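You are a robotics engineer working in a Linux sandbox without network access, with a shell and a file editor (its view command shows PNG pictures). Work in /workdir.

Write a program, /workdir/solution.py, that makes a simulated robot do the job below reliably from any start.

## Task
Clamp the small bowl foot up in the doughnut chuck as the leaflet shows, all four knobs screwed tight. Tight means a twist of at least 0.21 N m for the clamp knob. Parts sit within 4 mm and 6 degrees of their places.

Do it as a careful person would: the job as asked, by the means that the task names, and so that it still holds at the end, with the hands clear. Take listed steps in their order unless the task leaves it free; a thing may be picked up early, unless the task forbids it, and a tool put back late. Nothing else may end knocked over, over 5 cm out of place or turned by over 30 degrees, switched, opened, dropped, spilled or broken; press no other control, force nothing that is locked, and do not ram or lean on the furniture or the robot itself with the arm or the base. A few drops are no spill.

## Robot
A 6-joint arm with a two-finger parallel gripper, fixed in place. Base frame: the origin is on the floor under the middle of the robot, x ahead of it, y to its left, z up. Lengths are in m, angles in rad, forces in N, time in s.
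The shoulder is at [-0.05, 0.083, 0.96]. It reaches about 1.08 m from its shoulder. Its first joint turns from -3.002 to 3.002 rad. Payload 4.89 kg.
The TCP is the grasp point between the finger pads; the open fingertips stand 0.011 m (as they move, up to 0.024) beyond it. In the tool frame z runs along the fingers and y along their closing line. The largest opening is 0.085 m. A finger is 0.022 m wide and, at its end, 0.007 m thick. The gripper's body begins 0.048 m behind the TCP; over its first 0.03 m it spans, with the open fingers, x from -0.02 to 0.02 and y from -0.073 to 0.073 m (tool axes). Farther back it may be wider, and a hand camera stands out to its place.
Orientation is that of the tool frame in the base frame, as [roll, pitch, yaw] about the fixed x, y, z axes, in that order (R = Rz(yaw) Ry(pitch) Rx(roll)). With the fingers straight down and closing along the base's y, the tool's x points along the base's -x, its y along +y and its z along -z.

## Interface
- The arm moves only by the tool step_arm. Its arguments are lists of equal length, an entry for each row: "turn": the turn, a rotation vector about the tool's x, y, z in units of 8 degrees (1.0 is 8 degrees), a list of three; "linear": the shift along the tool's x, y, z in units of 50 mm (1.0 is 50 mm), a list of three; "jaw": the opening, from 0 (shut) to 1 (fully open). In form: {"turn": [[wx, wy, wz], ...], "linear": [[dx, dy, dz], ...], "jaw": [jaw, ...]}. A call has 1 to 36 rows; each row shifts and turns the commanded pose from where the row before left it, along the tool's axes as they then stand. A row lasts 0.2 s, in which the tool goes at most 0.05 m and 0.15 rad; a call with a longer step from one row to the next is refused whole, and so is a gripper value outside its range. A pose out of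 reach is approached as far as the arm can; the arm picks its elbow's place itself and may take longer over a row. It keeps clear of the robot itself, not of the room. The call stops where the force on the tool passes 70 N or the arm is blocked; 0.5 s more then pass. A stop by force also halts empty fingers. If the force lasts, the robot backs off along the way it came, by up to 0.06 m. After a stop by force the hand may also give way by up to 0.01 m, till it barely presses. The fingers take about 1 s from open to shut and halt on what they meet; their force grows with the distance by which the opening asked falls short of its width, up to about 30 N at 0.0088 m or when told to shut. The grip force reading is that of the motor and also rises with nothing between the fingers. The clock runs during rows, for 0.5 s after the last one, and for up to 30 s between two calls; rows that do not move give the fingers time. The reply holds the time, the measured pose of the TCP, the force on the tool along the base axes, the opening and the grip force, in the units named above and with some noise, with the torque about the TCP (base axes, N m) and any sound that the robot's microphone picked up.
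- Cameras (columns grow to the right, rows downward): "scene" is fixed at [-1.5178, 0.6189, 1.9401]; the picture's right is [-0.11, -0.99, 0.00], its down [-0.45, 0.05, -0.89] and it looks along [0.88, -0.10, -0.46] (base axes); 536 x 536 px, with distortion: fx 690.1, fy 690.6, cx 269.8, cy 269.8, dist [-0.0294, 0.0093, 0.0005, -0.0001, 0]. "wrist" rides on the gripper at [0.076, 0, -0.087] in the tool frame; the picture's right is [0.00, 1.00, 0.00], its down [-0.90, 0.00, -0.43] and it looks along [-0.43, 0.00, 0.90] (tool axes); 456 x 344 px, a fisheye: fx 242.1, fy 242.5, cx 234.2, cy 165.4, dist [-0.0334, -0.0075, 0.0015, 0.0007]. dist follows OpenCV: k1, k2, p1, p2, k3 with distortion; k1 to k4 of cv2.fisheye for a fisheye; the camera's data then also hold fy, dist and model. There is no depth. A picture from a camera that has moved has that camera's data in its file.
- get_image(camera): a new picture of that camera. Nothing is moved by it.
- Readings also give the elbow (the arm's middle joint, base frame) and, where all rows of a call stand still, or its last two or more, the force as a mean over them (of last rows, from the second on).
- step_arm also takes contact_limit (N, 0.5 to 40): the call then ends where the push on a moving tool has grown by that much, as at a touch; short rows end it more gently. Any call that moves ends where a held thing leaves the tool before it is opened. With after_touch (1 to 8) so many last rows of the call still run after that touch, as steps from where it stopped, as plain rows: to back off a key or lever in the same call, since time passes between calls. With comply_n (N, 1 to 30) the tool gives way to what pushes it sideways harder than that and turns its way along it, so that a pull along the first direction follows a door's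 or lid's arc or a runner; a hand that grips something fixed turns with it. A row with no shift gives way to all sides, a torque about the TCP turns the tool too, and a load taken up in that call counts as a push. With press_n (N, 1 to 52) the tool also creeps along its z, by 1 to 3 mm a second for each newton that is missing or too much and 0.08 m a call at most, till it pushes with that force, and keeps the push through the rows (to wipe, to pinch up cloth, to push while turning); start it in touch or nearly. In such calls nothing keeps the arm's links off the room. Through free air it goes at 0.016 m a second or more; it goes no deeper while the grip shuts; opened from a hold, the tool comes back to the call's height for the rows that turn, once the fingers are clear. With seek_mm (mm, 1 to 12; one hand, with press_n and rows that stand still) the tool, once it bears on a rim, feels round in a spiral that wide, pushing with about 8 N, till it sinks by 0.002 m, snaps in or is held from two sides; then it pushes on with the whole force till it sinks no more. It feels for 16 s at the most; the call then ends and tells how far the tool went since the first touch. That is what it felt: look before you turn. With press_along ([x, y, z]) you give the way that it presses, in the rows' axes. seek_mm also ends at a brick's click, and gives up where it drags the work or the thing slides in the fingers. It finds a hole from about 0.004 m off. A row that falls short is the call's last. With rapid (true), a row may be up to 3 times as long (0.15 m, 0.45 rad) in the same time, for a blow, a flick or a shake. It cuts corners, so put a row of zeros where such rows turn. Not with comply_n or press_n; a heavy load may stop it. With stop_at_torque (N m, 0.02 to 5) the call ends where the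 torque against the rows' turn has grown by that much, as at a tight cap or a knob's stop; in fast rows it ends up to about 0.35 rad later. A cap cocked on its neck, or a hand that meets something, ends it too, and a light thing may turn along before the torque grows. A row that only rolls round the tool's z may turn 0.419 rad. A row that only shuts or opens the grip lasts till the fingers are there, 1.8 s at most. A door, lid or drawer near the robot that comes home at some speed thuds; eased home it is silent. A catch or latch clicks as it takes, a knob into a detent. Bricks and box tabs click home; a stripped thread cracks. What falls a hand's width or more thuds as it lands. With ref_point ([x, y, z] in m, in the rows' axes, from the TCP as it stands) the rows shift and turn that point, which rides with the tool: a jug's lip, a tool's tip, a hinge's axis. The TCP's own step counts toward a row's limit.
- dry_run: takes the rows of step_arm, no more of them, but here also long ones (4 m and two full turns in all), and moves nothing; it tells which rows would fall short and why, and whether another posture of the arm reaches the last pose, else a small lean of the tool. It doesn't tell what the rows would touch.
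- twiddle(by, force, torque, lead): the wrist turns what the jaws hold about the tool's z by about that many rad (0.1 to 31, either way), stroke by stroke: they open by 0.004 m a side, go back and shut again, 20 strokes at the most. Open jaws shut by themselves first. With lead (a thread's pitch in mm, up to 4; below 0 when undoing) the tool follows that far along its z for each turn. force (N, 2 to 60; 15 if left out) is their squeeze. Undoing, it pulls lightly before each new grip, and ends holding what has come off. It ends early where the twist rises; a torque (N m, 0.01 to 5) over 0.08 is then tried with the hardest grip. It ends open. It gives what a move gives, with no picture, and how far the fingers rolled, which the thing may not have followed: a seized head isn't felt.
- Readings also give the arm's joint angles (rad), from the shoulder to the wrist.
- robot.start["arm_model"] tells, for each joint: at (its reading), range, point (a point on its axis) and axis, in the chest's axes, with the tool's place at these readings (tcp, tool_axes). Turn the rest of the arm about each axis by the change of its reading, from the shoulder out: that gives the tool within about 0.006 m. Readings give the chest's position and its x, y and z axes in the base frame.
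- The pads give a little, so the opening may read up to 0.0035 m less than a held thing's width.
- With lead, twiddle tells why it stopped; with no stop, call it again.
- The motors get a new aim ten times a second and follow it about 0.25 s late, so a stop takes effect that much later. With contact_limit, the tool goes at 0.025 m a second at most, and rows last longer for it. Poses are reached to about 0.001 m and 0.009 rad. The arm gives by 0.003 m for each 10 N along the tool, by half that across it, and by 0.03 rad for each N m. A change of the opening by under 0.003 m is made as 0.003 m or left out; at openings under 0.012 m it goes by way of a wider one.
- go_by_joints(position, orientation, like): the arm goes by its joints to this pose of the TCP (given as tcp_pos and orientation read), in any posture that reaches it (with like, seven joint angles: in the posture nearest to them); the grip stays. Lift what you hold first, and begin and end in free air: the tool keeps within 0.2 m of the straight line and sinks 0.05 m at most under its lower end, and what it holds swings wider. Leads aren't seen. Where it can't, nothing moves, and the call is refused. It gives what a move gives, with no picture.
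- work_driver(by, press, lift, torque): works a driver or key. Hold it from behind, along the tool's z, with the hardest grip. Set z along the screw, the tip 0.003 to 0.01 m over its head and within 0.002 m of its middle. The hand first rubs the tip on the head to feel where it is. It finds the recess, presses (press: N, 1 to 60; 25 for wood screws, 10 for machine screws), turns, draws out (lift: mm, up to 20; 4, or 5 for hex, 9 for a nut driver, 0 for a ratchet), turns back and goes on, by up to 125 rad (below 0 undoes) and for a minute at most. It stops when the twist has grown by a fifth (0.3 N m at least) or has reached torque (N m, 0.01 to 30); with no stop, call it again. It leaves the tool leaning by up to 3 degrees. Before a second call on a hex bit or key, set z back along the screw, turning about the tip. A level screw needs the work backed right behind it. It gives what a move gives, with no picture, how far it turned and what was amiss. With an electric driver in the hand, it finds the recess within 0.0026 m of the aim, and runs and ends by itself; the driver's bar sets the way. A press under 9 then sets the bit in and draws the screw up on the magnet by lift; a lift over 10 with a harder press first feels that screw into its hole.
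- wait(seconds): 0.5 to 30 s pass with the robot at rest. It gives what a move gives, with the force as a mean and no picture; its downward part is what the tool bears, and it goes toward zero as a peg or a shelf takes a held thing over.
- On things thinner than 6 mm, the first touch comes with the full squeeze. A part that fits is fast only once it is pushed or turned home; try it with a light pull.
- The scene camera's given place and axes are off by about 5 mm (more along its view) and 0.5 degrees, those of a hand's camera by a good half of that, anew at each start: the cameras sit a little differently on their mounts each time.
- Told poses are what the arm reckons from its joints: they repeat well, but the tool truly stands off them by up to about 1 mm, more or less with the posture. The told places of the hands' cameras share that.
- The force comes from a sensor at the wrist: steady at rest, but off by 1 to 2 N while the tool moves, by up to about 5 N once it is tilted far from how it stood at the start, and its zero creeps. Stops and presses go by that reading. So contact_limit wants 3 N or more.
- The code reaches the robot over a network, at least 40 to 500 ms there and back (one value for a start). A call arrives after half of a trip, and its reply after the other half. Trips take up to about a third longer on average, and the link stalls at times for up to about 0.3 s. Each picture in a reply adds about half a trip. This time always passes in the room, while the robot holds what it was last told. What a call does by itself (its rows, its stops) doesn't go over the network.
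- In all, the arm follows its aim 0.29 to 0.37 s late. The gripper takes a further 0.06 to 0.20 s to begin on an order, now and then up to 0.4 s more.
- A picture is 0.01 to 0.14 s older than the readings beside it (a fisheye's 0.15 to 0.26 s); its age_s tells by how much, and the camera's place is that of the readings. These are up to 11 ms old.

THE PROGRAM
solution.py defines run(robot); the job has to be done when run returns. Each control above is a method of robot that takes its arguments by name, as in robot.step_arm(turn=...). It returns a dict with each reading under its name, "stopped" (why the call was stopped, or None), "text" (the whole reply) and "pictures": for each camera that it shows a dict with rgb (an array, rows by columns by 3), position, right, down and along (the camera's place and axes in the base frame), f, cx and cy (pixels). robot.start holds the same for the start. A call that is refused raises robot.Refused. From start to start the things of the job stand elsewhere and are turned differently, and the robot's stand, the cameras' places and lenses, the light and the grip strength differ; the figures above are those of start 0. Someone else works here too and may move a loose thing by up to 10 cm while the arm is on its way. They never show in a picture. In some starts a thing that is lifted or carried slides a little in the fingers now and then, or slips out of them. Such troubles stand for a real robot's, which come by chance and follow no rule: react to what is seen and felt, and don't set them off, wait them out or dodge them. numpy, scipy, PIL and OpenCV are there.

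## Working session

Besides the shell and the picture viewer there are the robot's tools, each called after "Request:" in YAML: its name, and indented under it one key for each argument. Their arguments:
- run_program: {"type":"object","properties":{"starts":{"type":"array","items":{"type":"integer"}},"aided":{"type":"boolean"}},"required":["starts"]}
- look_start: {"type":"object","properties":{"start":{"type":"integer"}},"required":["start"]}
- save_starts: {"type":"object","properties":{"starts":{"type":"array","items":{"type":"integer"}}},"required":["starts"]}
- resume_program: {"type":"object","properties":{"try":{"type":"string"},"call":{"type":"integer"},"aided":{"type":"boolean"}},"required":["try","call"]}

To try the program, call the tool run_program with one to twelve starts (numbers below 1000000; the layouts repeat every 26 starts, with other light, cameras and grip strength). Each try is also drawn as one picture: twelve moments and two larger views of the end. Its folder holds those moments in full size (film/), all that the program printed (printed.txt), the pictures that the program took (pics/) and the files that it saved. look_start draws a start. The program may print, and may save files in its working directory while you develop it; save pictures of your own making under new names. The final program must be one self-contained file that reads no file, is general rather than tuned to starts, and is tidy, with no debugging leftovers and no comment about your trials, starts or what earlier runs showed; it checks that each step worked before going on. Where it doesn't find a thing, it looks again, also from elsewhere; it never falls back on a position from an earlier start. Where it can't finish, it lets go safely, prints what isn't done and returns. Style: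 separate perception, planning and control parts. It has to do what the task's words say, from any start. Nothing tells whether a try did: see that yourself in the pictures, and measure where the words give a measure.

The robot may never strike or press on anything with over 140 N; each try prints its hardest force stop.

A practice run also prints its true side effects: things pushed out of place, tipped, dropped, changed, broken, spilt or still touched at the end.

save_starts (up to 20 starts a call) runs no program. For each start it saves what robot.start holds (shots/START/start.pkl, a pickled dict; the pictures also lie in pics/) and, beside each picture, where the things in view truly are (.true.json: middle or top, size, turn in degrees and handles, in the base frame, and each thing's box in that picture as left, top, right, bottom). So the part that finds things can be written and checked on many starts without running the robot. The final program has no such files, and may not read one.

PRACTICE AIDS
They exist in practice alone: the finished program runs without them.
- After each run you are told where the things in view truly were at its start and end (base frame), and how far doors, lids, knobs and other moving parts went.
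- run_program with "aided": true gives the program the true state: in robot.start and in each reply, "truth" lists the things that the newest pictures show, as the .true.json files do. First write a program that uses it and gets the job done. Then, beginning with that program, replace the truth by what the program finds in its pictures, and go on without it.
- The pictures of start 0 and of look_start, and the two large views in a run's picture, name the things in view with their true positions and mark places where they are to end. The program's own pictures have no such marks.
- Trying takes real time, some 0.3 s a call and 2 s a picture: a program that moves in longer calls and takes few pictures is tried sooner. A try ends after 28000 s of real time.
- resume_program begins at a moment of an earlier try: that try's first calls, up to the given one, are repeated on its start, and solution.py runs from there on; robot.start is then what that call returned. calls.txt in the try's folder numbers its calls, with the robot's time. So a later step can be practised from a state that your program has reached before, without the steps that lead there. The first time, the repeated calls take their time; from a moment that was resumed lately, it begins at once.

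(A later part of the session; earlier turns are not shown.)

```bash
cd /workdir && cat src/30_kin.py src/32_space.py src/34_plan.py
```

```text
# -------------------------------------------------------------------- planning

class Kinematics:
    """The arm's elbow-up posture for a tool pose, from the arm model that the robot gives."""

    def __init__(self, start):
        model = start["arm_model"]
        points = np.array(model["point"]) + start["chest position"]
        forward, left = heading(np.array([0, np.pi / 2]) + model["at"][0])
        plane = points @ np.array([forward, UP]).T
        self.shoulder = at_height(points[0], points[1, 2])
        self.upper_arm = np.linalg.norm(plane[3] - plane[1])
        self.forearm = np.linalg.norm(plane[4] - plane[3])
        self.forearm_side, self.wrist_side = (points[[4, 5]] - points[0]) @ left
        hand_axis, wrist_axis = np.array(model["axis"][6]), np.array(model["axis"][5])
        self.wrist_link = abs((points[6] - points[5]) @ wrist_axis)
        self.hand_link = (np.array(model["tcp"]) + start["chest position"] - points[5]) @ hand_axis
        self.elbow_range = (model["range"][3][0] + 0.25, model["range"][3][1] - 0.1)
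        self.roll_limit = model["range"][6][1] - 0.06

    def swing(self, pose):
        """Angle of the first joint."""
        out = pose.p - self.hand_link * pose.R[:, 2] - self.shoulder
        return bearing(out) - np.arcsin(min(self.wrist_side / np.hypot(out[0], out[1]), 1.0))

    def balls(self, pose):
        """Centres and radii of balls that cover forearm and wrist; None if out of reach."""
        hand_axis, swing = pose.R[:, 2], self.swing(pose)
        left = heading(swing + np.pi / 2)
        wrist_axis = np.cross(hand_axis, left)
        if np.linalg.norm(wrist_axis) < 0.35:
            return None
        wrist_axis = unit(wrist_axis)
        roll = np.arctan2(pose.R[:, 1] @ wrist_axis, pose.R[:, 1] @ np.cross(wrist_axis, hand_axis))
        outer = pose.p - self.hand_link * hand_axis
        middle = outer - self.wrist_link * wrist_axis
        inner = middle - (self.wrist_side - self.forearm_side) * left
        root = self.shoulder + self.forearm_side * left
        span = np.linalg.norm(inner - root)
        bend = (span ** 2 - self.upper_arm ** 2 - self.forearm ** 2) / (2 * self.upper_arm * self.forearm)
        if not np.cos(self.elbow_range[1]) < bend < np.cos(self.elbow_range[0]) or abs(roll) > self.roll_limit:
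            return None
        along = (span ** 2 + self.upper_arm ** 2 - self.forearm ** 2) / (2 * span)
        line = unit(inner - root)
        elbow = root + along * line + np.sqrt(self.upper_arm ** 2 - along ** 2) * np.cross(line, left)
        centres = [elbow, (elbow + inner) / 2, (elbow + 3 * inner) / 4, inner - 0.02 * left, middle, outer,
                   outer + 0.06 * hand_axis]
        return np.array(centres), np.array([0.08, 0.05, 0.05, 0.055, 0.06, 0.06, 0.048])

    def between(self, start, end, step=0.028):
        """Poses from start (left out) straight to end, eased in and out; the hand rolls the way its joint can."""
        swing = self.swing(start)
        first = swing + wrap(start.yaw - swing)
        swing += wrap(self.swing(end) - swing)
        spin = swing + wrap(end.yaw - swing) - first
        tilt = turn_vector((turn(UP * spin) @ start.R).T @ end.R)
        count = int(np.ceil(max(np.linalg.norm(end.p - start.p) / step, (abs(spin) + np.linalg.norm(tilt)) / 0.09, 1)))
        return [Pose(start.p + part * (end.p - start.p), turn(UP * spin * part) @ start.R @ turn(tilt * part))
                for part in (1 - np.cos(np.arange(1, count + 1) / count * np.pi)) / 2]

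    def through(self, corners, step=0.028):
        """Poses from the first of these corners (left out) through the others."""
        return [pose for start, end in zip(corners, corners[1:]) if not end.near(start, 0.0002, 0.001)
                for pose in self.between(start, end, step)]


@lru_cache
def hand_points(gap):
    """Points on the hand in the tool frame, the margin to keep round each, and which lie behind the pads."""
    points = [circle(0.039, -back, 20)[0] for back in (0.1, 0.117, 0.134, 0.15)]
    plug = np.array([(-0.053, -0.018, -0.115), (-0.02, 0.018, -0.083)])
    for low, high in [*hand_boxes(gap), plug]:
        spacing = 0.008 if high[2] > -0.01 else 0.016
        marks = [np.linspace(a, b, int(np.ceil((b - a) / spacing - 0.01)) + 1) for a, b in zip(low, high)]
        box = np.array(list(product(*marks)))
        points.append(box[np.any((box == low) | (box == high), axis=1)])
    points = np.concatenate(points)
    behind = points[:, 2] < finger_reach(gap) - 0.037
    camera = np.array([[0.08, 0, -0.097], [0.055, 0, -0.122]])
    return np.concatenate([points, camera]), np.r_[behind * 0.002, 0.02, 0.022], np.r_[behind, True, True]


def cylinders_of(thing, margin):
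    """Rows of (middle, axis, radius, half height, bore) that cover a part."""
    rows, kind = [], thing.kind
    for (below, low), (above, high) in zip(kind.profile, kind.profile[1:]):
        cuts = np.linspace(0, 1, int(abs(above - below) / 0.005) + 2) if high > low else []
        for first, last in zip(cuts, cuts[1:]):
            radius = max(below + first * (above - below), below + last * (above - below))
            middle = thing.frame.to_base(UP * (low + (first + last) / 2 * (high - low)))
            bore = kind.bore - margin if kind.bore > 0.01 else -1.0
            rows.append([*middle, *thing.frame.R[:, 2], radius + margin, (last - first) * (high - low) / 2 + margin, bore])
    return rows


def post(foot, radius, height):
    return [*(foot + UP * height / 2), *UP, radius, height / 2, -1.0]


def cylinder_distance(points, cylinders):
    middles, axes, (radius, half, bore) = cylinders[:, :3], cylinders[:, 3:6], cylinders[:, 6:].T
    along = points @ axes.T - np.sum(middles * axes, 1)
    square = np.sum(points ** 2, 1)[:, None] - 2 * points @ middles.T + np.sum(middles ** 2, 1)
    out = np.sqrt(np.maximum(square - along ** 2, 0))
    out, along = np.maximum(out - radius, bore - out), np.abs(along) - half
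    return np.min(np.hypot(np.maximum(out, 0), np.maximum(along, 0)) + np.minimum(np.maximum(out, along), 0), axis=1)


class Space:
    """What the arm has to keep clear of."""

    CARD_HEIGHT, CARD_LEAN = 0.31, np.radians(22)

    def __init__(self, kinematics, bench, chuck, seated=(), loose=(), clutter=()):
        self.kinematics, self.bench = kinematics, bench
        rows = [post(chuck.p - UP * (CHUCK_THICKNESS + 0.001), CHUCK_RADIUS + 0.001, CHUCK_THICKNESS + 0.001),
                post(at_height(chuck.p, BENCH_Z), 0.045, CHUCK_Z - BENCH_Z), post(chuck.p, 0.005, PIN_HEIGHT)]
        rows += [post(foot, STUD_RADIUS + 0.001, STUD_HEIGHT) for foot in chuck.to_base(STUDS)]
        rows += [row for thing in seated for row in cylinders_of(thing, 0.0005)]
        rows += [row for thing in loose for row in cylinders_of(thing, 0.002)]
        self.cylinders = np.array(rows + [post(*piece) for piece in clutter])

    def distance(self, points):
        """From each point to the nearest obstacle, the bench top aside."""
        x, y, z = self.bench.frame.to_tool(points).T
        (_, right), (back, left) = self.bench.low, self.bench.high
        distances = [cylinder_distance(points, self.cylinders), back - x, y - right, left + 0.1 - y]
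        for foot, right, left in self.bench.cards:
            face = (foot - x) * np.cos(self.CARD_LEAN) + z * np.sin(self.CARD_LEAN)
            beyond = np.stack([face, np.maximum(right - y, y - left), z - self.CARD_HEIGHT])
            distances.append(np.linalg.norm(np.maximum(beyond, 0), axis=0) + np.minimum(beyond.max(0), 0) - 0.003)
        return np.min(distances, 0)

    def room(self, pose, gap, load=None, target=None):
        """Least clearance of arm, hand and load (points in the tool frame); -1 where the pose is out of reach.

        `target` (cylinders) is a part that only the finger pads may come near.
        """
        balls = self.kinematics.balls(pose)
        if balls is None:
            return -1.0
        points, margins, behind = hand_points(round(gap, 3))
        points = pose.to_base(points)
        room = np.inf if target is None else np.min(cylinder_distance(points[behind], target) - margins[behind]) + 0.006
        points, margins = np.concatenate([points, balls[0]]), np.r_[margins, balls[1]]
        above = np.min(points[:, 2] - margins) - BENCH_Z
        if above < 0.001:
            return above - 0.001
        if load is not None:
            room = min(room, self.distance(pose.to_base(load)).min())
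        return min(room, np.min(self.distance(points) - margins))

    def least_room(self, poses, gap, enough, **options):
        """Least room over some poses; it stops counting once that is under `enough`."""
        room = np.inf
        for pose in poses:
            room = min(room, self.room(pose, gap, **options))
            if room < enough:
                break
        return room

    def route(self, start, end, gap, load=None):
        """Corners of a clear way from one pose to another, level above the loose parts."""
        if end.near(start, 0.012, 0.1):
            return [start, end]
        hanging = np.concatenate([hand_points(round(gap, 3))[0], np.zeros((0, 3)) if load is None else load])
        lowest = BENCH_Z + 0.085 - min(np.min(hanging @ pose.R[2]) for pose in (start, end))
        level = max(start.p[2], end.p[2], lowest)
        ends = [(pose, self.room(pose, gap, load)) for pose in (start, end)]

        def over(pose, rise, pull=(0, 0)):
            """Above a pose, drawn by these parts of the way toward the front of the chuck (across, along)."""
            place = self.bench.frame.to_tool(pose.p)
            place[:2] += np.multiply(pull, [-0.08, 0.05] - place[:2])
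            return Pose(at_height(self.bench.frame.to_base(place), level + rise), pose.R)

        def clear(pose, margin):
            needed = min([margin] + [room - 0.002 + 4 * margin * np.linalg.norm(pose.p - near.p) for near, room in ends])
            return self.room(pose, gap, load) > needed

        pulls = ((0, 0), (0.3, 0.3), (0.6, 0), (0.6, 0.6), (1, 1))
        ways = [[start, *[over(start, rise)] * steep, over(start, rise, first),
                 over(end, rise, last), *[over(end, rise)] * steep, end]
                for rise, first, last, steep in product((0, 0.04, 0.09, 0.16), pulls, pulls, (1, 0))]
        ways.sort(key=lambda way: np.linalg.norm(np.diff([pose.p for pose in way], axis=0), axis=1).sum() - 0.2 * len(way))
        for margin, way in product((0.02, 0.006, 0.001), ways):
            if all(clear(pose, margin) for pose in self.kinematics.through(way, 0.02)):
                return way
        raise Trouble("no clear way for the arm")


@dataclass(frozen=True)
class Hold:
    """How a part is held and seated; heights are measured from its underside."""
    width: float        # gap between the fingers on it
    tips: float         # height that the fingertips go down to
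    offset: float = 0.0     # from its axis to the middle of the wall that is gripped
    lean: float = 0.0       # most that the hand may lean while seating it
    drop: float = 0.0       # left for it to fall, where the inner finger meets the part below
    ease: float = 0.0       # by which the hand rises before it lets go
    spare: float = 0.012    # by which the fingers open to let go
    along: float = 0.0      # where the fingertips go on its axis when it lies on its side


HOLDS = {BLOCK: Hold(0.032, 0.030, lean=0.45),
         PAD: Hold(0.019, 0.003, offset=0.0575, drop=0.019, ease=0.004, spare=0.007),
         BOWL: Hold(0.044, 0.048, lean=0.45),
         COLLAR: Hold(0.023, 0.003, offset=0.0325, drop=0.011, ease=0.0005, spare=0.007),
         SLEEVE: Hold(0.019, 0.040, lean=1.0, along=0.036),
         RING: Hold(0.060, 0.003, offset=0.0625, spare=0.0045),
         KNOB: Hold(0.0315, 0.004, along=0.0105)}
SPINS = np.arange(24) * np.pi / 12
LEANS = np.radians([0, 12, 24, 35, 45, 54])
ROOMY, OPENING = 0.010, 0.012


def flipped(thing):
    """The frame of the same body, seen as standing on its other end."""
    return thing.frame @ Pose(UP * thing.kind.height, np.diag([1.0, -1.0, -1.0]))


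def grips(thing, lean):
    """Tool poses that close on a part, leaning by so much; each with the frame that the part is then held by."""
    kind, hold = thing.kind, HOLDS[thing.kind]
    reach, sink = finger_reach(hold.width), 0.011 * np.sin(lean)

    def tips_at(point, yaw, swing, aside=0.0):
        hand = Pose.hand(point, yaw, swing)
        return hand.shifted(-hand.R @ [aside, 0, reach])

    if abs(np.cos(thing.tilt)) < 0.7:
        for frame in [thing.frame, flipped(thing)] if kind is SLEEVE else [thing.frame] * (kind is KNOB):
            point = frame.to_base(UP * hold.along) + UP * max(-0.003, 0.002 + sink - kind.radius)
            for way in (1, -1):
                yield tips_at(point, bearing(-way * frame.R[:, 2]), way * lean), frame
        return
    upright = thing.tilt < np.pi / 2
    base = thing.frame if upright else flipped(thing)
    tips = hold.tips if upright or kind is not KNOB else 0.002
    for yaw, way, side in product(SPINS, (1, -1) if lean else (1,), (1, -1) if hold.offset else (0,)):
        if kind is SLEEVE:
            contacts = [(aside, tips) for aside in ((-0.004 * way,) if lean else (0, 0.004, -0.004))]
        else:
            aside = 0.006 * min(lean / 0.6, 1)
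            contacts = [(way * aside, tips + sink - aside * np.sin(lean))]
        for aside, height in contacts:
            point = side * hold.offset * heading(yaw + np.pi / 2) + UP * height
            yield base @ tips_at(point, yaw, way * lean, aside), thing.frame if kind in (BLOCK, BOWL, KNOB) else base


@dataclass
class Pick:
    """A way to take a part: from `hover` to `grip`, then through the `exits`; `goals` are frames it may go to."""
    thing: Thing
    frame: Pose
    hover: Pose
    grip: Pose
    exits: list
    cost: float
    lean: float = 0.0
    goals: tuple = ()
    seats_it: bool = False

    @property
    def gap(self):
        return HOLDS[self.thing.kind].width + OPENING


class Planner:
    """Chooses grips, places to put things, and places to look from.

    `least` is the room that the hand must have beyond the margins of the obstacles;
    grips near the `failed` ones are shunned.
    """

    def __init__(self, kinematics, scene):
        self.kinematics, self.scene = kinematics, scene
        self.failed, self.least = [], 0.001

    def space(self, without=None):
        scene = self.scene
        return Space(self.kinematics, scene.bench, scene.chuck, scene.seated,
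                     [thing for thing in scene.loose if thing is not without], scene.clutter)

    def space_at_step(self, kind, without):
        """The space as it will be when the parts before this kind are seated."""
        scene, earlier = self.scene, PARTS[:PARTS.index(kind)]
        seated = [Thing(other, standing(seat)) for other in earlier for seat in scene.free_seats(other)]
        loose = [thing for thing in scene.loose if thing.kind not in earlier and thing is not without]
        return Space(self.kinematics, scene.bench, scene.chuck, scene.seated + seated, loose, scene.clutter)

    def seat_frames(self, kind):
        seats, yaw = self.scene.free_seats(kind), bearing(self.scene.chuck.R[:, 0])
        return [standing(seat, yaw + spin) for seat in seats for spin in (SPINS[::6] if kind is RING else SPINS)]

    @staticmethod
    def entry(kind, goal):
        """How far above a goal a part is brought before it is lowered by feel."""
        on_chuck = goal.p[2] > CHUCK_Z - 0.005
        return CHUCK_Z + STUD_HEIGHT + 0.015 - goal.p[2] if on_chuck else 0.03

    def best_goal(self, space, kind, held, goals, first_will_do=False):
        """Of the frames that a held part may go to, the one with room and with the hand least turned."""
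        hold, in_hand = HOLDS[kind], held.inverse()
        awkwardness = [0.002 * abs(wrap((goal @ in_hand).yaw - self.scene.bench.yaw)) for goal in goals]
        best, best_score = None, -np.inf
        for index in np.argsort(awkwardness):
            if ROOMY - awkwardness[index] <= best_score:
                break
            goal, tool = goals[index], goals[index] @ in_hand
            if tool.R[2, 2] > -0.5:
                continue
            low = hold.drop + 0.012 if hold.offset and goal.p[2] > CHUCK_Z - 0.005 else 0.0
            poses = [tool.shifted(UP * rise) for rise in np.linspace(low, self.entry(kind, goal), 5)]
            room = space.least_room(poses, hold.width + hold.spare, self.least)
            if room >= self.least and min(room, ROOMY) - awkwardness[index] > best_score:
                best, best_score = goal, min(room, ROOMY) - awkwardness[index]
                if first_will_do:
                    break
        return best

    def ways_out(self, space, thing):
        """Shifts (a little up, aside, up) by which a part comes out freely, the shortest first."""
        points, away = thing.surface(), bearing(thing.middle - self.scene.chuck.p)
        needed = min(space.distance(points).min() - 0.001, 0.004)
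        directions = heading(np.array([away, bearing(self.kinematics.shoulder - thing.middle), away + 0.7, away - 0.7]))
        ways = []
        for slide in [0 * UP] + [length * direction for length in (0.02, 0.04, 0.07) for direction in directions]:
            for lift in (0.02, 0.012, 0.005, 0.0005) if len(ways) < 5 else ():
                corners = np.cumsum([0 * UP, lift * UP, slide, (0.07 - lift) * UP], axis=0)
                shifts = [start + part * (end - start) for start, end in zip(corners, corners[1:])
                          for part in np.linspace(0, 1, 7)[1:]]
                if all(space.distance(points + shift).min() > needed for shift in shifts):
                    ways.append(corners[1:])
                    break
        return ways

    @staticmethod
    def lean_cost(lean):
        return 0.015 * lean + 0.02 * lean ** 2

    def pick_with(self, space, thing, grip, frame, ways):
        """The pick that uses this grip, without goals as yet; None where the hand has no room."""
        width, target = HOLDS[thing.kind].width, np.array(cylinders_of(thing, 0.0))
        backing = [grip.shifted(-back * grip.R[:, 2]) for back in (0, 0.015, 0.035, 0.07)]
        room = space.least_room(backing, width + OPENING, self.least, target=target)
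        for way in ways if room >= self.least else ():
            exits = [grip.shifted(shift) for shift in way]
            if space.least_room([grip] + exits, width, self.least) >= self.least:
                eye = backing[-1].to_base([0.076, 0, -0.087])
                hidden = 1 - np.mean(in_sight(thing.surface(), eye, self.scene.screens()))
                cost = (0.002 * abs(wrap(grip.yaw - self.scene.bench.yaw)) - min(room, ROOMY) + 0.01 * hidden
                        + self.lean_cost(angle_between(grip.R[:, 2], -UP))
                        + 0.008 * sum(grip.near(failed, 0.03, 0.4) for failed in self.failed))
                return Pick(thing, frame, backing[-1], grip, exits, cost)
        return None

    def plan(self, space, thing, leans, goals, seats_it):
        """The best pick of a part after which it can be put at one of the goals."""
        ways, best = self.ways_out(space, thing), None
        for lean in leans if ways else ():
            picks = [self.pick_with(space, thing, grip, frame, ways) for grip, frame in grips(thing, lean)]
            for pick in sorted(filter(None, picks), key=lambda pick: pick.cost)[:6]:
                if best and pick.cost >= best.cost:
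                    break
                if self.best_goal(space, thing.kind, pick.grip.inverse() @ pick.frame, goals, first_will_do=True):
                    best = replace(pick, lean=lean, goals=goals, seats_it=seats_it)
            if best and best.cost < self.lean_cost(lean + 0.2) - 0.8 * ROOMY:
                break
        return best

    def plan_seating(self, thing, space=None):
        """A pick after which the part can go straight onto the chuck."""
        kind = thing.kind
        if thing.tilt > np.pi / 4 and kind in (BLOCK, BOWL, KNOB):
            return None
        leans = LEANS[3:] if abs(np.cos(thing.tilt)) < 0.7 else LEANS[LEANS <= HOLDS[kind].lean]
        return self.plan(space or self.space(thing), thing, leans, self.seat_frames(kind), True)

    def plan_shift(self, thing):
        """A pick that brings a part to a free spot, upright or at least a quarter turn nearer to that."""
        kind, space = thing.kind, self.space(thing)
        tipped = thing.tilt > np.pi / 4 and (kind is KNOB or abs(np.cos(thing.tilt)) < 0.7)
        for spot in self.free_spots(space, kind, thing.middle, thing):
            frame = standing(spot)
            if tipped and thing.tilt > 0.75 * np.pi:
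                frame = Pose(spot + UP * (kind.radius - 0.001), turn([0, np.pi / 2, 0]))
            goals = [Pose(frame.p, turn(UP * spin) @ frame.R) for spin in SPINS]
            pick = self.plan(space, thing, LEANS[3:] if tipped else LEANS, goals, False)
            if pick:
                return pick
        return None

    def next_pick(self, kind):
        """The best way to get on with the parts of this kind."""
        for self.least, plan in product((0.001, -0.002), (self.plan_seating, self.plan_shift)):
            picks = [pick for pick in map(plan, self.scene.loose_of(kind)) if pick]
            if picks:
                return min(picks, key=lambda pick: pick.cost)
        raise Trouble(f"the hand has no room to take the {kind.name}")

    def early_shift(self):
        """A pick that moves a small part away from the chuck, if it could not be taken there in its turn."""
        for self.least, thing in product((0.001, -0.002), self.scene.loose_of(KNOB) + self.scene.loose_of(SLEEVE)):
            if apart(thing.middle, self.scene.chuck.p) < 0.2:
                pick = not self.plan_seating(thing, self.space_at_step(thing.kind, thing)) and self.plan_shift(thing)
                if pick:
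                    return pick
        return None

    def adjusted(self, pick):
        """The same pick for the part's newest place; None if it has gone or the hand has no room any more."""
        thing, space = pick.thing, self.space(pick.thing)
        near = [(grip, frame) for grip, frame in grips(thing, pick.lean) if grip.near(pick.grip, 0.015, 0.15)]
        if thing not in self.scene.loose or not near:
            return None
        grip, frame = min(near, key=lambda choice: np.linalg.norm(choice[0].p - pick.grip.p))
        self.least -= 0.001
        fresh = self.pick_with(space, thing, grip, frame, self.ways_out(space, thing))
        return fresh and replace(fresh, lean=pick.lean, goals=pick.goals, seats_it=pick.seats_it)

    def free_spots(self, space, kind, near, without=None, count=3):
        """A few places on the bench where a part stands free and can be taken for seating."""
        grid = Grid(self.scene.chuck.p, 0.3, 0.7, 0.015, self.scene.bench.yaw)
        points = grid.points(BENCH_Z).reshape(-1, 3)
        later = self.space_at_step(kind, without)
        around = np.min([where.distance(points + UP * z) for where in (space, later) for z in (0.005, 0.045)], 0)
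        around, edge = around - kind.radius, self.scene.bench.room_at(points) - kind.radius
        score = (np.minimum(around, 0.05) + 0.5 * np.minimum(edge, 0.08) - 0.08 * np.linalg.norm(points - near, axis=1)
                 - np.maximum(np.linalg.norm(points - self.kinematics.shoulder, axis=1) - 0.85, 0))
        score[(around < 0.008) | (edge < 0.015)] = -np.inf
        for _ in range(15):
            spot = points[score.argmax()]
            if score.max() == -np.inf or count == 0:
                return
            score[np.linalg.norm(points - spot, axis=1) < 0.05] = -np.inf
            if self.plan(later, Thing(kind, standing(spot)), LEANS[:1], self.seat_frames(kind), True):
                count -= 1
                yield spot

    def within_reach(self, space, pose, gap):
        """The pose, drawn toward the bench's front and the chuck till the arm has room there."""
        pull = at_height(self.scene.bench.frame.to_base([-0.2, 0, 0]), pose.p[2]) - pose.p
        for part in np.linspace(0, 1, 21):
            if space.room(pose.shifted(part * pull), gap) > 0.015:
                return pose.shifted(part * pull)
        raise Trouble("no room for the arm to look from")

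    def viewpoint(self, camera, points, weights, height=1.0):
        """The free pose from which a camera like this view's shows most of these points."""
        space, bench = self.space(), self.scene.bench
        focus = points[weights.argmax()]
        places = Grid(focus, 0.16, 0.24, 0.08, bench.yaw).points(height).reshape(-1, 3)
        places = places[bench.frame.to_tool(places)[:, 0] < 0.13]
        choices = product(places, (0, 0.8, -0.8, 1.6, -1.6), (0, 0.3))
        poses = [Pose.hand(place, bench.yaw + yaw, lean) for place, yaw, lean in choices]
        gains = np.array([weights @ camera.shows_well(points, pose) * (1 - 0.04 * abs(wrap(pose.yaw - bench.yaw)))
                          for pose in poses])
        for index in np.argsort(-gains):
            if gains[index] > 0 and space.room(poses[index], camera.gap) > 0.02:
                return poses[index]
        return None
```

```bash
cd /workdir && cat src/40_arm.py src/50_job.py
```

```text
# --------------------------------------------------------------------- control

class Arm:
    """Moves the tool; keeps track of the pose last commanded and of whether the fingers hold something."""

    OPEN, ROWS = 0.085, 36

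    def __init__(self, robot, kinematics):
        self.robot, self.kinematics = robot, kinematics
        self.mount, self.held_width = np.zeros(6), 0.0
        self._read(robot.start)
        self.aim, self.jaw = self.pose, min(self.gap / self.OPEN, 1.0)

    def _read(self, reply):
        self.pose = Pose(np.array(reply["tcp_pos"]), Rotation.from_euler("xyz", reply["orientation"]).as_matrix())
        self.gap, self.stopped = reply["finger_gap"], reply["stopped"] or ""

    def _rows(self, poses, **options):
        turns, shifts, last = [], [], self.aim
        for pose in poses:
            turns.append((turn_vector(last.R.T @ pose.R) / np.radians(8)).tolist())
            shifts.append((last.to_tool(pose.p) / 0.05).tolist())
            last = pose
        self._read(self.robot.step_arm(turn=turns, linear=shifts, jaw=[self.jaw] * len(poses), **options))
        self.aim = self.pose if self.stopped else last
        if self.held_width and (self.gap < self.held_width / 3 or "left the tool" in self.stopped):
            self.held_width = 0.0
            raise Slipped("the part left the fingers")

    def _follow(self, poses):
        """Through these poses in free air, and at rest in the last."""
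        poses = poses + [poses[-1]] * 2
        for first in range(0, len(poses), self.ROWS):
            self._rows(poses[first:first + self.ROWS])
            if self.stopped:
                raise Trouble(f"the arm was {self.stopped}")
        # In free air the tool stands within one motor step of what was commanded.
        shift, twist = self.pose.p - self.aim.p, turn_vector(self.pose.R @ self.aim.R.T)
        self.aim = Pose(self.pose.p - np.clip(shift, -0.0007, 0.0007),
                        turn(twist - np.clip(twist, -0.006, 0.006)) @ self.aim.R)

    def travel(self, *corners, step=0.028):
        for way in (corners, corners[-1:]):
            self._follow(self.kinematics.through([self.aim, *way], step) or [self.aim])
            if self.pose.near(corners[-1], 0.003, 0.03):
                return
        raise Trouble("the arm fell short of its pose")

    def align(self, pose, point):
        """Goes to a near pose, and trims till this point of the tool frame stands plumb over its place."""
        self.travel(pose, step=0.01)
        for _ in range(3):
            miss = at_height(pose.to_base(point) - self.pose.to_base(point), 0.0)
            if np.linalg.norm(miss) < 0.0006:
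                return
            self._follow([self.aim.shifted(0.7 * miss)])

    def feel(self, shift, limit=4.0):
        """Straight along `shift` till the tool touches something; True if it did."""
        start, count = self.aim, int(np.clip(np.ceil(np.linalg.norm(shift) / 0.004), 1, self.ROWS))
        self._rows([start.shifted(shift * (row + 1) / count) for row in range(count)], contact_limit=limit)
        if "row's line" in self.stopped:
            self.aim = start.shifted(unit(shift) * (unit(shift) @ (self.pose.p - start.p)))
        return bool(self.stopped)

    def creep(self, place, limit):
        """Straight to a place where there may be little room; a touch on the way is a trouble."""
        if np.linalg.norm(place - self.aim.p) > 0.0004 and self.feel(place - self.aim.p, limit):
            raise Trouble("the hand touched something on its way")

    def seek(self):
        """Presses down lightly and feels round for the hole or peg that the held part should meet."""
        self._rows([self.aim] * 2, press_n=8, seek_mm=4, press_along=(-UP @ self.aim.R).tolist())
        self.aim = self.pose

    def open_to(self, gap):
        self.held_width, self.jaw = 0.0, min(gap / self.OPEN, 1.0)
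        if abs(self.gap - gap) > 0.001:
            self._rows([self.aim] * 3)

    def shut_on(self, width):
        self.jaw = 0.0
        self._rows([self.aim] * 3)
        if not -0.005 < self.gap - width < 0.003:
            raise Trouble(f"the fingers shut to {self.gap * 1000:.0f} mm instead of {width * 1000:.0f} mm")
        self.held_width = self.gap

    def screw(self, angle, torque, lead):
        """Turns what is between the fingers; returns the angle rolled and whether the torque was reached."""
        reply = self.robot.twiddle(by=angle, force=15, torque=torque, lead=lead * 1000)
        self._read(reply)
        self.aim, self.held_width, self.jaw = self.pose, 0.0, min(self.gap / self.OPEN, 1.0)
        if "shut on nothing" in reply["text"]:
            raise Slipped("the knob left the fingers")
        return abs(reply.get("fingers rolled", 0.0)), "rose to the torque" in reply["text"]

    def look(self):
        picture = self.robot.get_image(camera="wrist")["pictures"]["wrist"]
        return View(picture, self.mount, self.pose, self.gap)


# --------------------------------------------------------------------- the job

class Job:
    """Takes the leaflet's steps in their order, checks each, and mends what goes wrong."""

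    TORQUE, LEAD, THREAD = 0.32, 0.00125, 0.008

    def __init__(self, robot):
        self.start, self.kinematics = robot.start, Kinematics(robot.start)
        self.arm = Arm(robot, self.kinematics)
        self.scene = self.planner = self.camera = None
        self.load, self.last_seen = None, None

    def do(self):
        self.survey()
        self.persist(self.clear_chuck_side)
        for kind in PARTS:
            self.persist(lambda: self.seat_all(kind))
        self.persist(self.check_knobs)
        self.stand_clear()

    def persist(self, step, tries=10):
        for left in reversed(range(tries)):
            try:
                return step()
            except Trouble as trouble:
                if not left:
                    raise
                print(f"Trying again: {trouble}.")
                self.free_hand()

    # Looking

    def look(self):
        view = self.arm.look()
        view.screens = self.scene.screens()
        return view

    def sight_chuck(self):
        """Rough place of the chuck, from the first pictures or from turning the hand where it stands."""
        arm, home = self.arm, self.arm.pose
        views = [View(self.start["pictures"]["scene"]), View(self.start["pictures"]["wrist"], arm.mount, home, arm.gap)]
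        for swerve in (0, 0.9, -0.9, None):
            tinted = [(view, bench_tint(view)) for view in views]
            middle, score = max([spot_chuck(*pair) for pair in tinted if pair[1] is not None] + [(None, 0.0)],
                                key=lambda found: found[1])
            if score > 0.3:
                return middle
            if swerve is not None:
                arm.travel(Pose.hand(home.p, bearing(home.p) + swerve, 0.3))
                views = [arm.look()]
        raise Trouble("the chuck is nowhere in sight")

    def survey(self):
        """Measures chuck and bench from several sides, and notes all that stands on the bench."""
        arm, middle = self.arm, self.sight_chuck()
        arm.open_to(arm.OPEN)
        arm.travel(Pose.hand(at_height(middle - 0.12 * heading(bearing(middle)), 1.1), bearing(middle)))
        first = arm.look()
        green = bench_tint(first)
        if green is None:
            raise Trouble("no bench in view")
        middle = spot_chuck(first, green)[0]
        yaw = bench_facing(first, green, middle)
        around, views = standing(at_height(middle, 0.0), yaw), []
        for place, swerve in (((0, -0.2, 1.0), 0), ((0.01, -0.02, 0.96), -1.2), ((0.03, 0, 0.94), 0),
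                              ((0.01, 0.02, 0.96), 1.2), ((0, 0.2, 1.0), 0), ((0, 0.45, 1.0), 0)):
            arm.travel(Pose.hand(around.to_base(place), yaw + swerve))
            views.append(arm.look())
        chuck = measure_chuck(views[:5], middle, green)
        self.scene = Scene(PartFinder(green), measure_bench([first, *views[::2], views[-1]], green, chuck.p, yaw), chuck)
        self.planner, self.camera = Planner(self.kinematics, self.scene), views[-1]
        for view in views:
            view.screens = self.scene.screens()
        self.scene.update(views)
        self.scene.note_clutter(views)

    def search(self, kinds):
        """Looks from new places, first round where a part was last seen, till none of these kinds is missing."""
        scene, unseen = self.scene, None
        for _ in range(14):
            missing = [kind for kind in scene.missing() if kind in kinds]
            if not missing:
                return
            if unseen is None:
                points = scene.bench_points() + UP * max(kind.height for kind in missing)
                unseen = np.full(len(points), 0.1)
                if self.last_seen is not None:
                    unseen += np.exp(-np.sum((points - self.last_seen)[:, :2] ** 2, 1) / 0.15 ** 2)
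            pose = self.planner.viewpoint(self.camera, points, unseen)
            if pose is None:
                break
            self.go(pose)
            self.arm.open_to(self.arm.OPEN)
            view = self.look()
            scene.update([view])
            unseen *= np.where(view.shows_well(points), 0.05, 0.9)
        raise Trouble("not found: " + ", ".join(kind.name for kind in missing))

    # Moving parts

    def go(self, pose):
        load = self.load and self.load.surface()
        self.arm.travel(*self.planner.space().route(self.arm.aim, pose, self.arm.gap, load)[1:])

    def take(self, pick):
        """Looks at the part once more, grips it and lifts it clear."""
        arm, kind = self.arm, pick.thing.kind
        self.last_seen = pick.thing.middle
        self.go(pick.hover)
        arm.open_to(pick.gap)
        self.scene.update([self.look()], pick.thing.middle)
        pick = self.planner.adjusted(pick)
        if pick is None:
            raise Trouble(f"the {kind.name} is not where it was, or something has come in its way")
        arm.travel(pick.hover, step=0.01)
        try:
            arm.creep(pick.grip.p, 6)
            arm.shut_on(HOLDS[kind].width)
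        except Trouble:
            self.planner.failed.append(pick.grip)
            arm.open_to(pick.gap)
            arm.travel(pick.hover, step=0.012)
            raise
        finally:
            self.scene.loose.remove(pick.thing)
        self.load = Thing(kind, arm.pose.inverse() @ pick.frame)
        for pose in pick.exits[:-1]:
            arm.creep(pose.p, 15)
        arm.travel(pick.exits[-1], step=0.02)
        self.check_load()

    def check_load(self):
        """Measures anew how the part lies in the fingers."""
        match = self.scene.finder.fit_held(self.look(), self.load)
        if match.good:
            self.load = Thing(self.load.kind, self.arm.pose.inverse() @ match.thing.frame)

    def height_over(self, goal):
        return (self.arm.pose @ self.load.frame).p[2] - goal.p[2]

    def hover_over(self, goal, rise):
        self.arm.align((goal @ self.load.frame.inverse()).shifted(UP * rise), self.load.frame.p)

    def lower(self, goal, enough):
        """Lowers the part by feel; True if it came to rest no more than `enough` over the goal."""
        for limit in (4, 6):
            touched = self.arm.feel(-UP * (self.height_over(goal) + 0.005), limit)
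            if self.height_over(goal) < enough:
                return touched or self.arm.feel(-UP * 0.008)
        return False

    def bring(self, goals):
        """Carries the part to over the best of these frames, and returns that frame."""
        kind, held = self.load.kind, self.load.frame
        goal = self.planner.best_goal(self.planner.space(), kind, held, goals)
        if goal is None:
            raise Trouble(f"the hand has no room to put the {kind.name} down")
        self.go((goal @ held.inverse()).shifted(UP * self.planner.entry(kind, goal)))
        return goal

    def let_go(self, goal):
        arm, kind, hold = self.arm, self.load.kind, HOLDS[self.load.kind]
        rise = self.planner.entry(kind, goal) - self.height_over(goal)
        if goal.p[2] > CHUCK_Z - 0.005:
            arm.creep(arm.aim.p + hold.ease * UP, 15)
        self.load, self.last_seen = None, goal.p
        arm.open_to(hold.width + hold.spare)
        arm.creep(arm.aim.p + rise * UP, 10)

    def set_down(self, goals):
        """Puts the part on the bench."""
        kind, goal = self.load.kind, self.bring(goals)
        if not self.lower(goal, 0.008):
            self.arm.creep(self.arm.aim.p + 0.02 * UP, 15)
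            raise Trouble(f"the {kind.name} did not come down on the bench")
        self.let_go(goal)
        self.scene.loose.append(Thing(kind, goal))

    def free_hand(self):
        """After a trouble: whatever is still in the fingers goes back on the bench."""
        if self.load and self.arm.held_width:
            kind, place = self.load.kind, self.arm.pose.to_base(self.load.middle)
            for spot in self.planner.free_spots(self.planner.space(), kind, place):
                try:
                    return self.set_down([standing(spot, spin) for spin in SPINS])
                except Slipped:
                    break
                except Trouble as trouble:
                    print(f"Trying elsewhere: {trouble}.")
            else:
                raise Trouble(f"no place to put the {kind.name} down")
        if self.load:
            self.last_seen, self.load = self.arm.pose.to_base(self.load.middle), None

    # The leaflet's steps

    def clear_chuck_side(self):
        """Small parts that the growing stack would shut in are moved out beforehand."""
        for _ in range(8):
            self.search(PARTS)
            pick = self.planner.early_shift()
            if pick is None:
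                return
            self.take(pick)
            self.set_down(pick.goals)

    def seat_all(self, kind):
        shifts = 0
        while self.scene.free_seats(kind):
            self.search([kind])
            pick = self.planner.next_pick(kind)
            shifts += not pick.seats_it
            if shifts > 8:
                raise Trouble(f"the {kind.name} can't be brought to where it can be taken")
            self.take(pick)
            if pick.seats_it:
                self.seat(self.bring(pick.goals))
            else:
                self.set_down(pick.goals)

    def seat(self, goal):
        """Fits the held part onto its seat, which it hangs over, and checks the result."""
        kind = self.load.kind
        entry = self.planner.entry(kind, goal)
        for attempt in range(4):
            self.check_load()
            self.hover_over(goal, entry)
            if self.insert(goal):
                break
            self.arm.creep(self.arm.aim.p + UP * (entry - self.height_over(goal)), 15)
        else:
            raise Trouble(f"the {kind.name} does not go onto its seat")
        if kind is KNOB:
            self.load, self.last_seen = None, goal.p
            self.tighten(goal.p, self.THREAD)
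        else:
            self.let_go(goal)
        self.scene.seated.append(self.confirm(Thing(kind, goal)))

    def insert(self, goal):
        """Lowers the part onto its seat, feeling round if it lands on a pin or stud; True if it went on."""
        arm, kind = self.arm, self.load.kind
        for second in (False, True):
            if kind is KNOB:
                self.lower(goal, self.THREAD + 0.004)
                if arm.feel(UP * 0.005, 5):
                    return True
            elif self.lower(goal, HOLDS[kind].drop + 0.006):
                return True
            if second or kind not in (BLOCK, SLEEVE, KNOB):
                return False
            arm.seek()

    def tighten(self, seat, rise):
        """Screws down the knob between the fingers, which stands so far over its seat."""
        arm, tool_z = self.arm, seat[2] + HOLDS[KNOB].tips + finger_reach(HOLDS[KNOB].width)
        for _ in range(6):
            rolled, tight = arm.screw(20, self.TORQUE, self.LEAD)
            rise = max(rise - rolled * self.LEAD / (2 * np.pi), 0.0)
            if tight:
                break
            arm.align(Pose.hand(at_height(seat, tool_z + rise), arm.pose.yaw), np.zeros(3))
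        arm.creep(arm.aim.p + 0.03 * UP, 10)
        if not tight:
            raise Trouble("the knob does not get tight")

    def confirm(self, thing):
        """The part as a picture shows it on its seat."""
        if thing.kind not in (BLOCK, SLEEVE):
            match = self.scene.finder.fit_free([self.look()], thing)
        return thing

    def check_knobs(self):
        """Once all are on, each knob is tried again, crosswise."""
        hold, yaw = HOLDS[KNOB], self.scene.bench.yaw
        for seat in self.scene.chuck.to_base(SEATS[KNOB])[[0, 2, 1, 3]]:
            grip = Pose.hand(seat + UP * (hold.tips + finger_reach(hold.width)), yaw)
            self.go(grip.shifted(0.03 * UP))
            self.arm.creep(grip.p, 6)
            self.tighten(seat, 0.0)

    def stand_clear(self):
        bench = self.scene.bench
        self.go(Pose.hand(bench.frame.to_base([-0.12, 0.1, 0.32]), bench.yaw))

    def left_to_do(self):
        kinds = [kind for kind in PARTS if self.scene is None or self.scene.free_seats(kind)]
        return ", ".join(kind.name for kind in kinds) or "the last check of the knobs"


def run(robot):
    job = Job(robot)
    try:
        job.do()
        print("Done: the bowl is clamped and all four knobs are tight.")
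    except (Trouble, robot.Refused) as trouble:
        print(f"Stopped: {trouble}. Not done: {job.left_to_do()}.")
```

```bash
cd /workdir && cat dev/hook.py dev/common.py dev/m3.py dev/build.py; ls runs
```

```text
import pickle, sys, time
np.set_printoptions(precision=4, suppress=True, linewidth=250)
_run, _LOG, _SHOTS, _S = run, [], [], {}
_WORD = {BLOCK: 'block', PAD: 'pad', BOWL: 'bowl', COLLAR: 'collar', SLEEVE: 'stop sleeve', RING: 'clamp ring', KNOB: 'clamp knob'}
def _log(*a): _LOG.append('%3d %6.1f ' % (_S['n'], _S['t']) + ' '.join(str(x) for x in a))
def _pk(t): return (PARTS.index(t.kind), t.frame.p, t.frame.R)
class _R:
    def __init__(s, r): s.r, s.start, s.Refused = r, r.start, r.Refused
    def __getattr__(s, name):
        def f(**k):
            rep = getattr(s.r, name)(**k); _S['n'] += 1; _S['t'] = rep.get('time_s', _S['t']); _S['rep'] = rep
            if name != 'get_image':
                o = {a: b for a, b in k.items() if a not in ('turn', 'linear', 'jaw', 'press_along')}
                _log('  ', name[:4], len(k.get('jaw', [])), o or '', np.array(rep['tcp_pos']), 'gap %.4f' % rep['finger_gap'], 'F', np.round(rep['ft_force'], 1), (rep['stopped'] or '')[8:75],
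                     ('M %s ' % rep['moment'] + rep['text'].split('elbow')[-1][28:260]) if name == 'twiddle' or 'seek_mm' in k else '', rep.get('sound', ''), rep.get('sounds', ''))
            return rep
        return f
def _truth(kind, p):
    T = [t for t in _S.get('truth') or [] if _WORD[kind] in t['name']]
    if not T: return ''
    t = min(T, key=lambda t: np.linalg.norm(p - t['centre']))
    return 'fit-true %s tilt %s yaw %s' % (np.round((p - t['centre']) * 1000, 1), t['tilt'], t['yaw'])
def _wrap(cls, name, after=None, before=None):
    f = getattr(cls, name)
    def g(s, *a, **k):
        if before: before(s, *a)
        r = f(s, *a, **k)
        if after: after(s, r, *a)
        return r
    setattr(cls, name, g)
def _shot(s, v):
    rep = _S['rep']; _S['truth'] = rep.get('truth'); pic = dict(rep['pictures']['wrist']); pic['rgb'] = cv2.imencode('.png', pic['rgb'])[1]
    fr = sys._getframe(2); tag = fr.f_code.co_name if fr.f_code.co_name != 'look' else fr.f_back.f_code.co_name
    j = _S['job']
    _SHOTS.append(dict(n=_S['n'], tag=tag, pic=pic, p=s.pose.p, R=s.pose.R, gap=s.gap, truth=rep.get('truth'), load=j.load and _pk(j.load),
                       seated=j.scene and [_pk(t) for t in j.scene.seated], loose=j.scene and [_pk(t) for t in j.scene.loose]))
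    _log('LOOK', len(_SHOTS) - 1, tag)
_wrap(Arm, 'look', _shot)
def _m(m): return 'hits %d share %.2f tilt %.1f yaw %.1f %s' % (m.hits, m.share, np.degrees(m.thing.tilt), np.degrees(bearing(m.thing.frame.R[:, 0])), _truth(m.thing.kind, m.thing.middle))
_wrap(PartFinder, 'fit_held', lambda s, m, v, load: _log('HELD', load.kind.name, 'moved', np.round((v.tool.to_tool(m.thing.middle) - load.middle) * 1000, 1), _m(m)))
_wrap(PartFinder, 'fit_free', lambda s, m, v, t: _log('SEATED', t.kind.name, 'off', np.round((m.thing.middle - t.middle) * 1000, 1), _m(m)))
_wrap(Job, 'take', before=lambda s, p: _log('TAKE', p.thing.kind.name, np.round(s.scene.bench.frame.to_tool(p.thing.middle), 3), 'tilt %.0f lean %.0f yaw %.0f seats %s cost %.4f' % (np.degrees(p.thing.tilt), np.degrees(p.lean), np.degrees(wrap(p.grip.yaw - s.scene.bench.yaw)), p.seats_it, p.cost)))
_wrap(Planner, 'adjusted', lambda s, r, p: _log('ADJ', r and np.round((r.grip.p - p.grip.p) * 1000, 1), _truth(p.thing.kind, p.thing.middle)))
_wrap(Job, 'lower', lambda s, r, g, e: _log('LOWER', r, '%.1f mm' % (1000 * s.height_over(g))))
_wrap(Job, 'survey', lambda s, r: _log('SURVEY', s.scene.chuck.p, s.arm.mount, 'missing', [k.name for k in s.scene.missing()]))
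_print = print
def print(*a):
    _log('PRINT', *a); _print('[%d]' % _S['n'], *a)
def run(robot):
    _S.update(n=0, t=0); init = Job.__init__
    def init2(s, r): init(s, r); _S['job'] = s
    Job.__init__ = init2; t0 = time.process_time()
    try: _run(_R(robot))
    finally:
        j = _S['job']; sc = j.scene
        _print('calls', _S['n'], 'pics', len(_SHOTS), 'cpu %.0f' % (time.process_time() - t0))
        open('log.txt', 'w').write('\n'.join(_LOG) + '\n')
        pickle.dump(dict(shots=_SHOTS, mount=j.arm.mount, model={k: robot.start[k] for k in ('arm_model', 'chest position')},
                         scene=sc and dict(green=sc.finder.bench, chuck=(sc.chuck.p, sc.chuck.R), bench=(sc.bench.frame.p, sc.bench.frame.R, sc.bench.low, sc.bench.high, sc.bench.cards), clutter=sc.clutter)), open('shots.pkl', 'wb'))
import sys,glob,pickle,json,time
sys.path.insert(0,'/workdir/dev')
import build
exec(compile(build.source(),'src','exec'),globals())
np.set_printoptions(precision=4,suppress=True,linewidth=200)
RUNS=sorted(glob.glob('/workdir/runs/00[89]_*')+glob.glob('/workdir/runs/010_*'),key=lambda r:int(r.split('start')[-1])%26)
def load(r):
    d=pickle.load(open(r+'/shots.pkl','rb')); m=np.zeros(6)
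    d['views']=[View(s['pic'],m,Pose(s['p'],s['R']),s['gap']) for s in d['shots']]; d['mount']=m
    d['V']={}
    for s,v in zip(d['shots'],d['views']): d['V'].setdefault(s['tag'],v); v.tag=s['tag']
    d['start']=int(r.split('start')[-1]); return d
def save(name,im,sc=1):
    im=np.clip(im,0,255).astype(np.uint8)
    if sc!=1: im=cv2.resize(im,None,fx=sc,fy=sc,interpolation=cv2.INTER_CUBIC)
    cv2.imwrite('/workdir/view/'+name+'.png',im[...,::-1] if im.ndim==3 else im)
def tile(L,n):
    L=list(L)
    while len(L)%n:L.append(np.zeros_like(L[0]))
    return np.vstack([np.hstack(L[i:i+n]) for i in range(0,len(L),n)])
def loadc(r):
    d=load(r); c=pickle.load(open('/workdir/dev/calib.pkl','rb'))[r]; d['mount'][:]=c[:6]; d['frame']=standing(c[6:9],c[9]); d['bench']=bench_tint(d['V']['first']); return d
def truth_of(d,n): return [np.array(t['centre']) for t in d['truth'] if n in t['name'].split() and ('stop' in t['name'] or n!='sleeve') and ('clamp' in t['name'] or n not in('knob','ring'))]
def crop(v,P,h=40,sc=5):
    c=v.project(P); M=np.array([[-sc,0,sc*(c[0]+h)],[0,-sc,sc*(c[1]+h)]],float)
    return cv2.warpAffine(v.rgb,M,(int(2*h*sc),int(2*h*sc)),flags=cv2.INTER_CUBIC)
NAMES={BLOCK:'block',PAD:'pad',BOWL:'bowl',COLLAR:'collar',SLEEVE:'sleeve',RING:'ring',KNOB:'knob'}
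KIN=Kinematics(pickle.load(open('/workdir/shots/0/start.pkl','rb')))
def scene_of(d,truth=True):
    b=d['bench']; V=[d['V'][k] for k in ('s0','s1','s2','s3','s4')]
    S=Scene(PartFinder(b),measure_bench(V+[d['V']['first']],b,d['frame'].p,d['yaw']),d['frame'])
    for v in V: v.screens=S.screens()
    S.update(V)
    for k in PARTS:
        for t in truth_of(d,NAMES[k]):
            if all(apart(t,q.middle)>.01 for q in S.loose_of(k)): S.loose.append(Thing(k,standing(at_height(t,.74))))
    S.note_clutter(V); return S
def loadrun(r):
    d=pickle.load(open(glob.glob('/workdir/runs/'+r+'*')[0]+'/shots.pkl','rb')); c=d['scene']; B=c['bench']
    th=lambda t:t and Thing(PARTS[t[0]],Pose(t[1],t[2]))
    d['finder']=PartFinder(c['green'])
    def scene(i):
        s=d['shots'][i]; S=Scene(d['finder'],Bench(Pose(B[0],B[1]),*B[2:]),Pose(*c['chuck'])); S.clutter=c['clutter']
        S.seated=[th(t) for t in s['seated'] or []]; S.loose=[th(t) for t in s['loose'] or []]; return S
    def view(i):
        s=d['shots'][i]; pic=dict(s['pic']); pic['rgb']=cv2.imdecode(pic['rgb'],1)
        v=View(pic,d['mount'],Pose(s['p'],s['R']),s['gap']); v.screens=scene(i).screens(); v.tag=s['tag']; v.load=th(s['load']); v.truth=s['truth']; return v
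    d['view']=view; d['sc']=scene; return d
def overlay(v,P,found,h=60,sc=4,frame=None):
    im=np.ascontiguousarray(np.clip(crop(v,P,h,sc)*1.3,0,255).astype(np.uint8)); c=v.project(P)
    for e in found:
        for q in e.spots: cv2.circle(im,tuple(int(x) for x in sc*(c+h-q)),1,(0,255,0),-1)
        if frame is not None and len(e.points):
            for q in v.project(frame.to_base(e.points)): cv2.circle(im,tuple(int(x) for x in sc*(c+h-q)),1,(255,255,0),-1)
    return im
exec(open('/workdir/dev/common.py').read())
d=loadrun(sys.argv[1]); n=int(sys.argv[2]); sc=float(sys.argv[3]); L=[]
for i,s in enumerate(d['shots']):
    if s['tag'] in sys.argv[4:] or str(i) in sys.argv[4:]:
        im=np.ascontiguousarray(cv2.imdecode(s['pic']['rgb'],1)[::-1,::-1]); im=cv2.resize(im,None,fx=sc,fy=sc,interpolation=cv2.INTER_CUBIC if sc>1 else cv2.INTER_AREA)
        cv2.putText(im,'%d %s'%(i,s['tag']),(5,15),0,.5,(0,255,255),1); L.append(im)
save('a',tile(L,n)); c=d['scene']; print(c['green'],c['bench'][2:],np.degrees(bearing(c['bench'][1][:,0])),c['chuck'][0],len(c['clutter']))
import glob,sys
def source(extra=()):
    return ''.join(open(f).read() for f in sorted(glob.glob('/workdir/src/*.py'))+list(extra))
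if __name__=='__main__':
    open('/workdir/solution.py','w').write(source(sys.argv[1:]))
002_start1
004_start7
005_start7
006_start7
007_start7
008_start16
008_start9
009_start26
009_start27
009_start28
009_start29
009_start30
009_start31
009_start32
009_start33
009_start34
009_start36
009_start37
009_start38
010_start39
010_start40
010_start41
010_start43
010_start44
010_start45
010_start46
010_start47
010_start48
010_start49
010_start50
010_start51
011_start22
012_start22
013_start22
014_start22
015_start22
016_start22
017_start22
018_start22
019_start22
020_start22
021_start22
022_start52
022_start53
022_start54
022_start55
```

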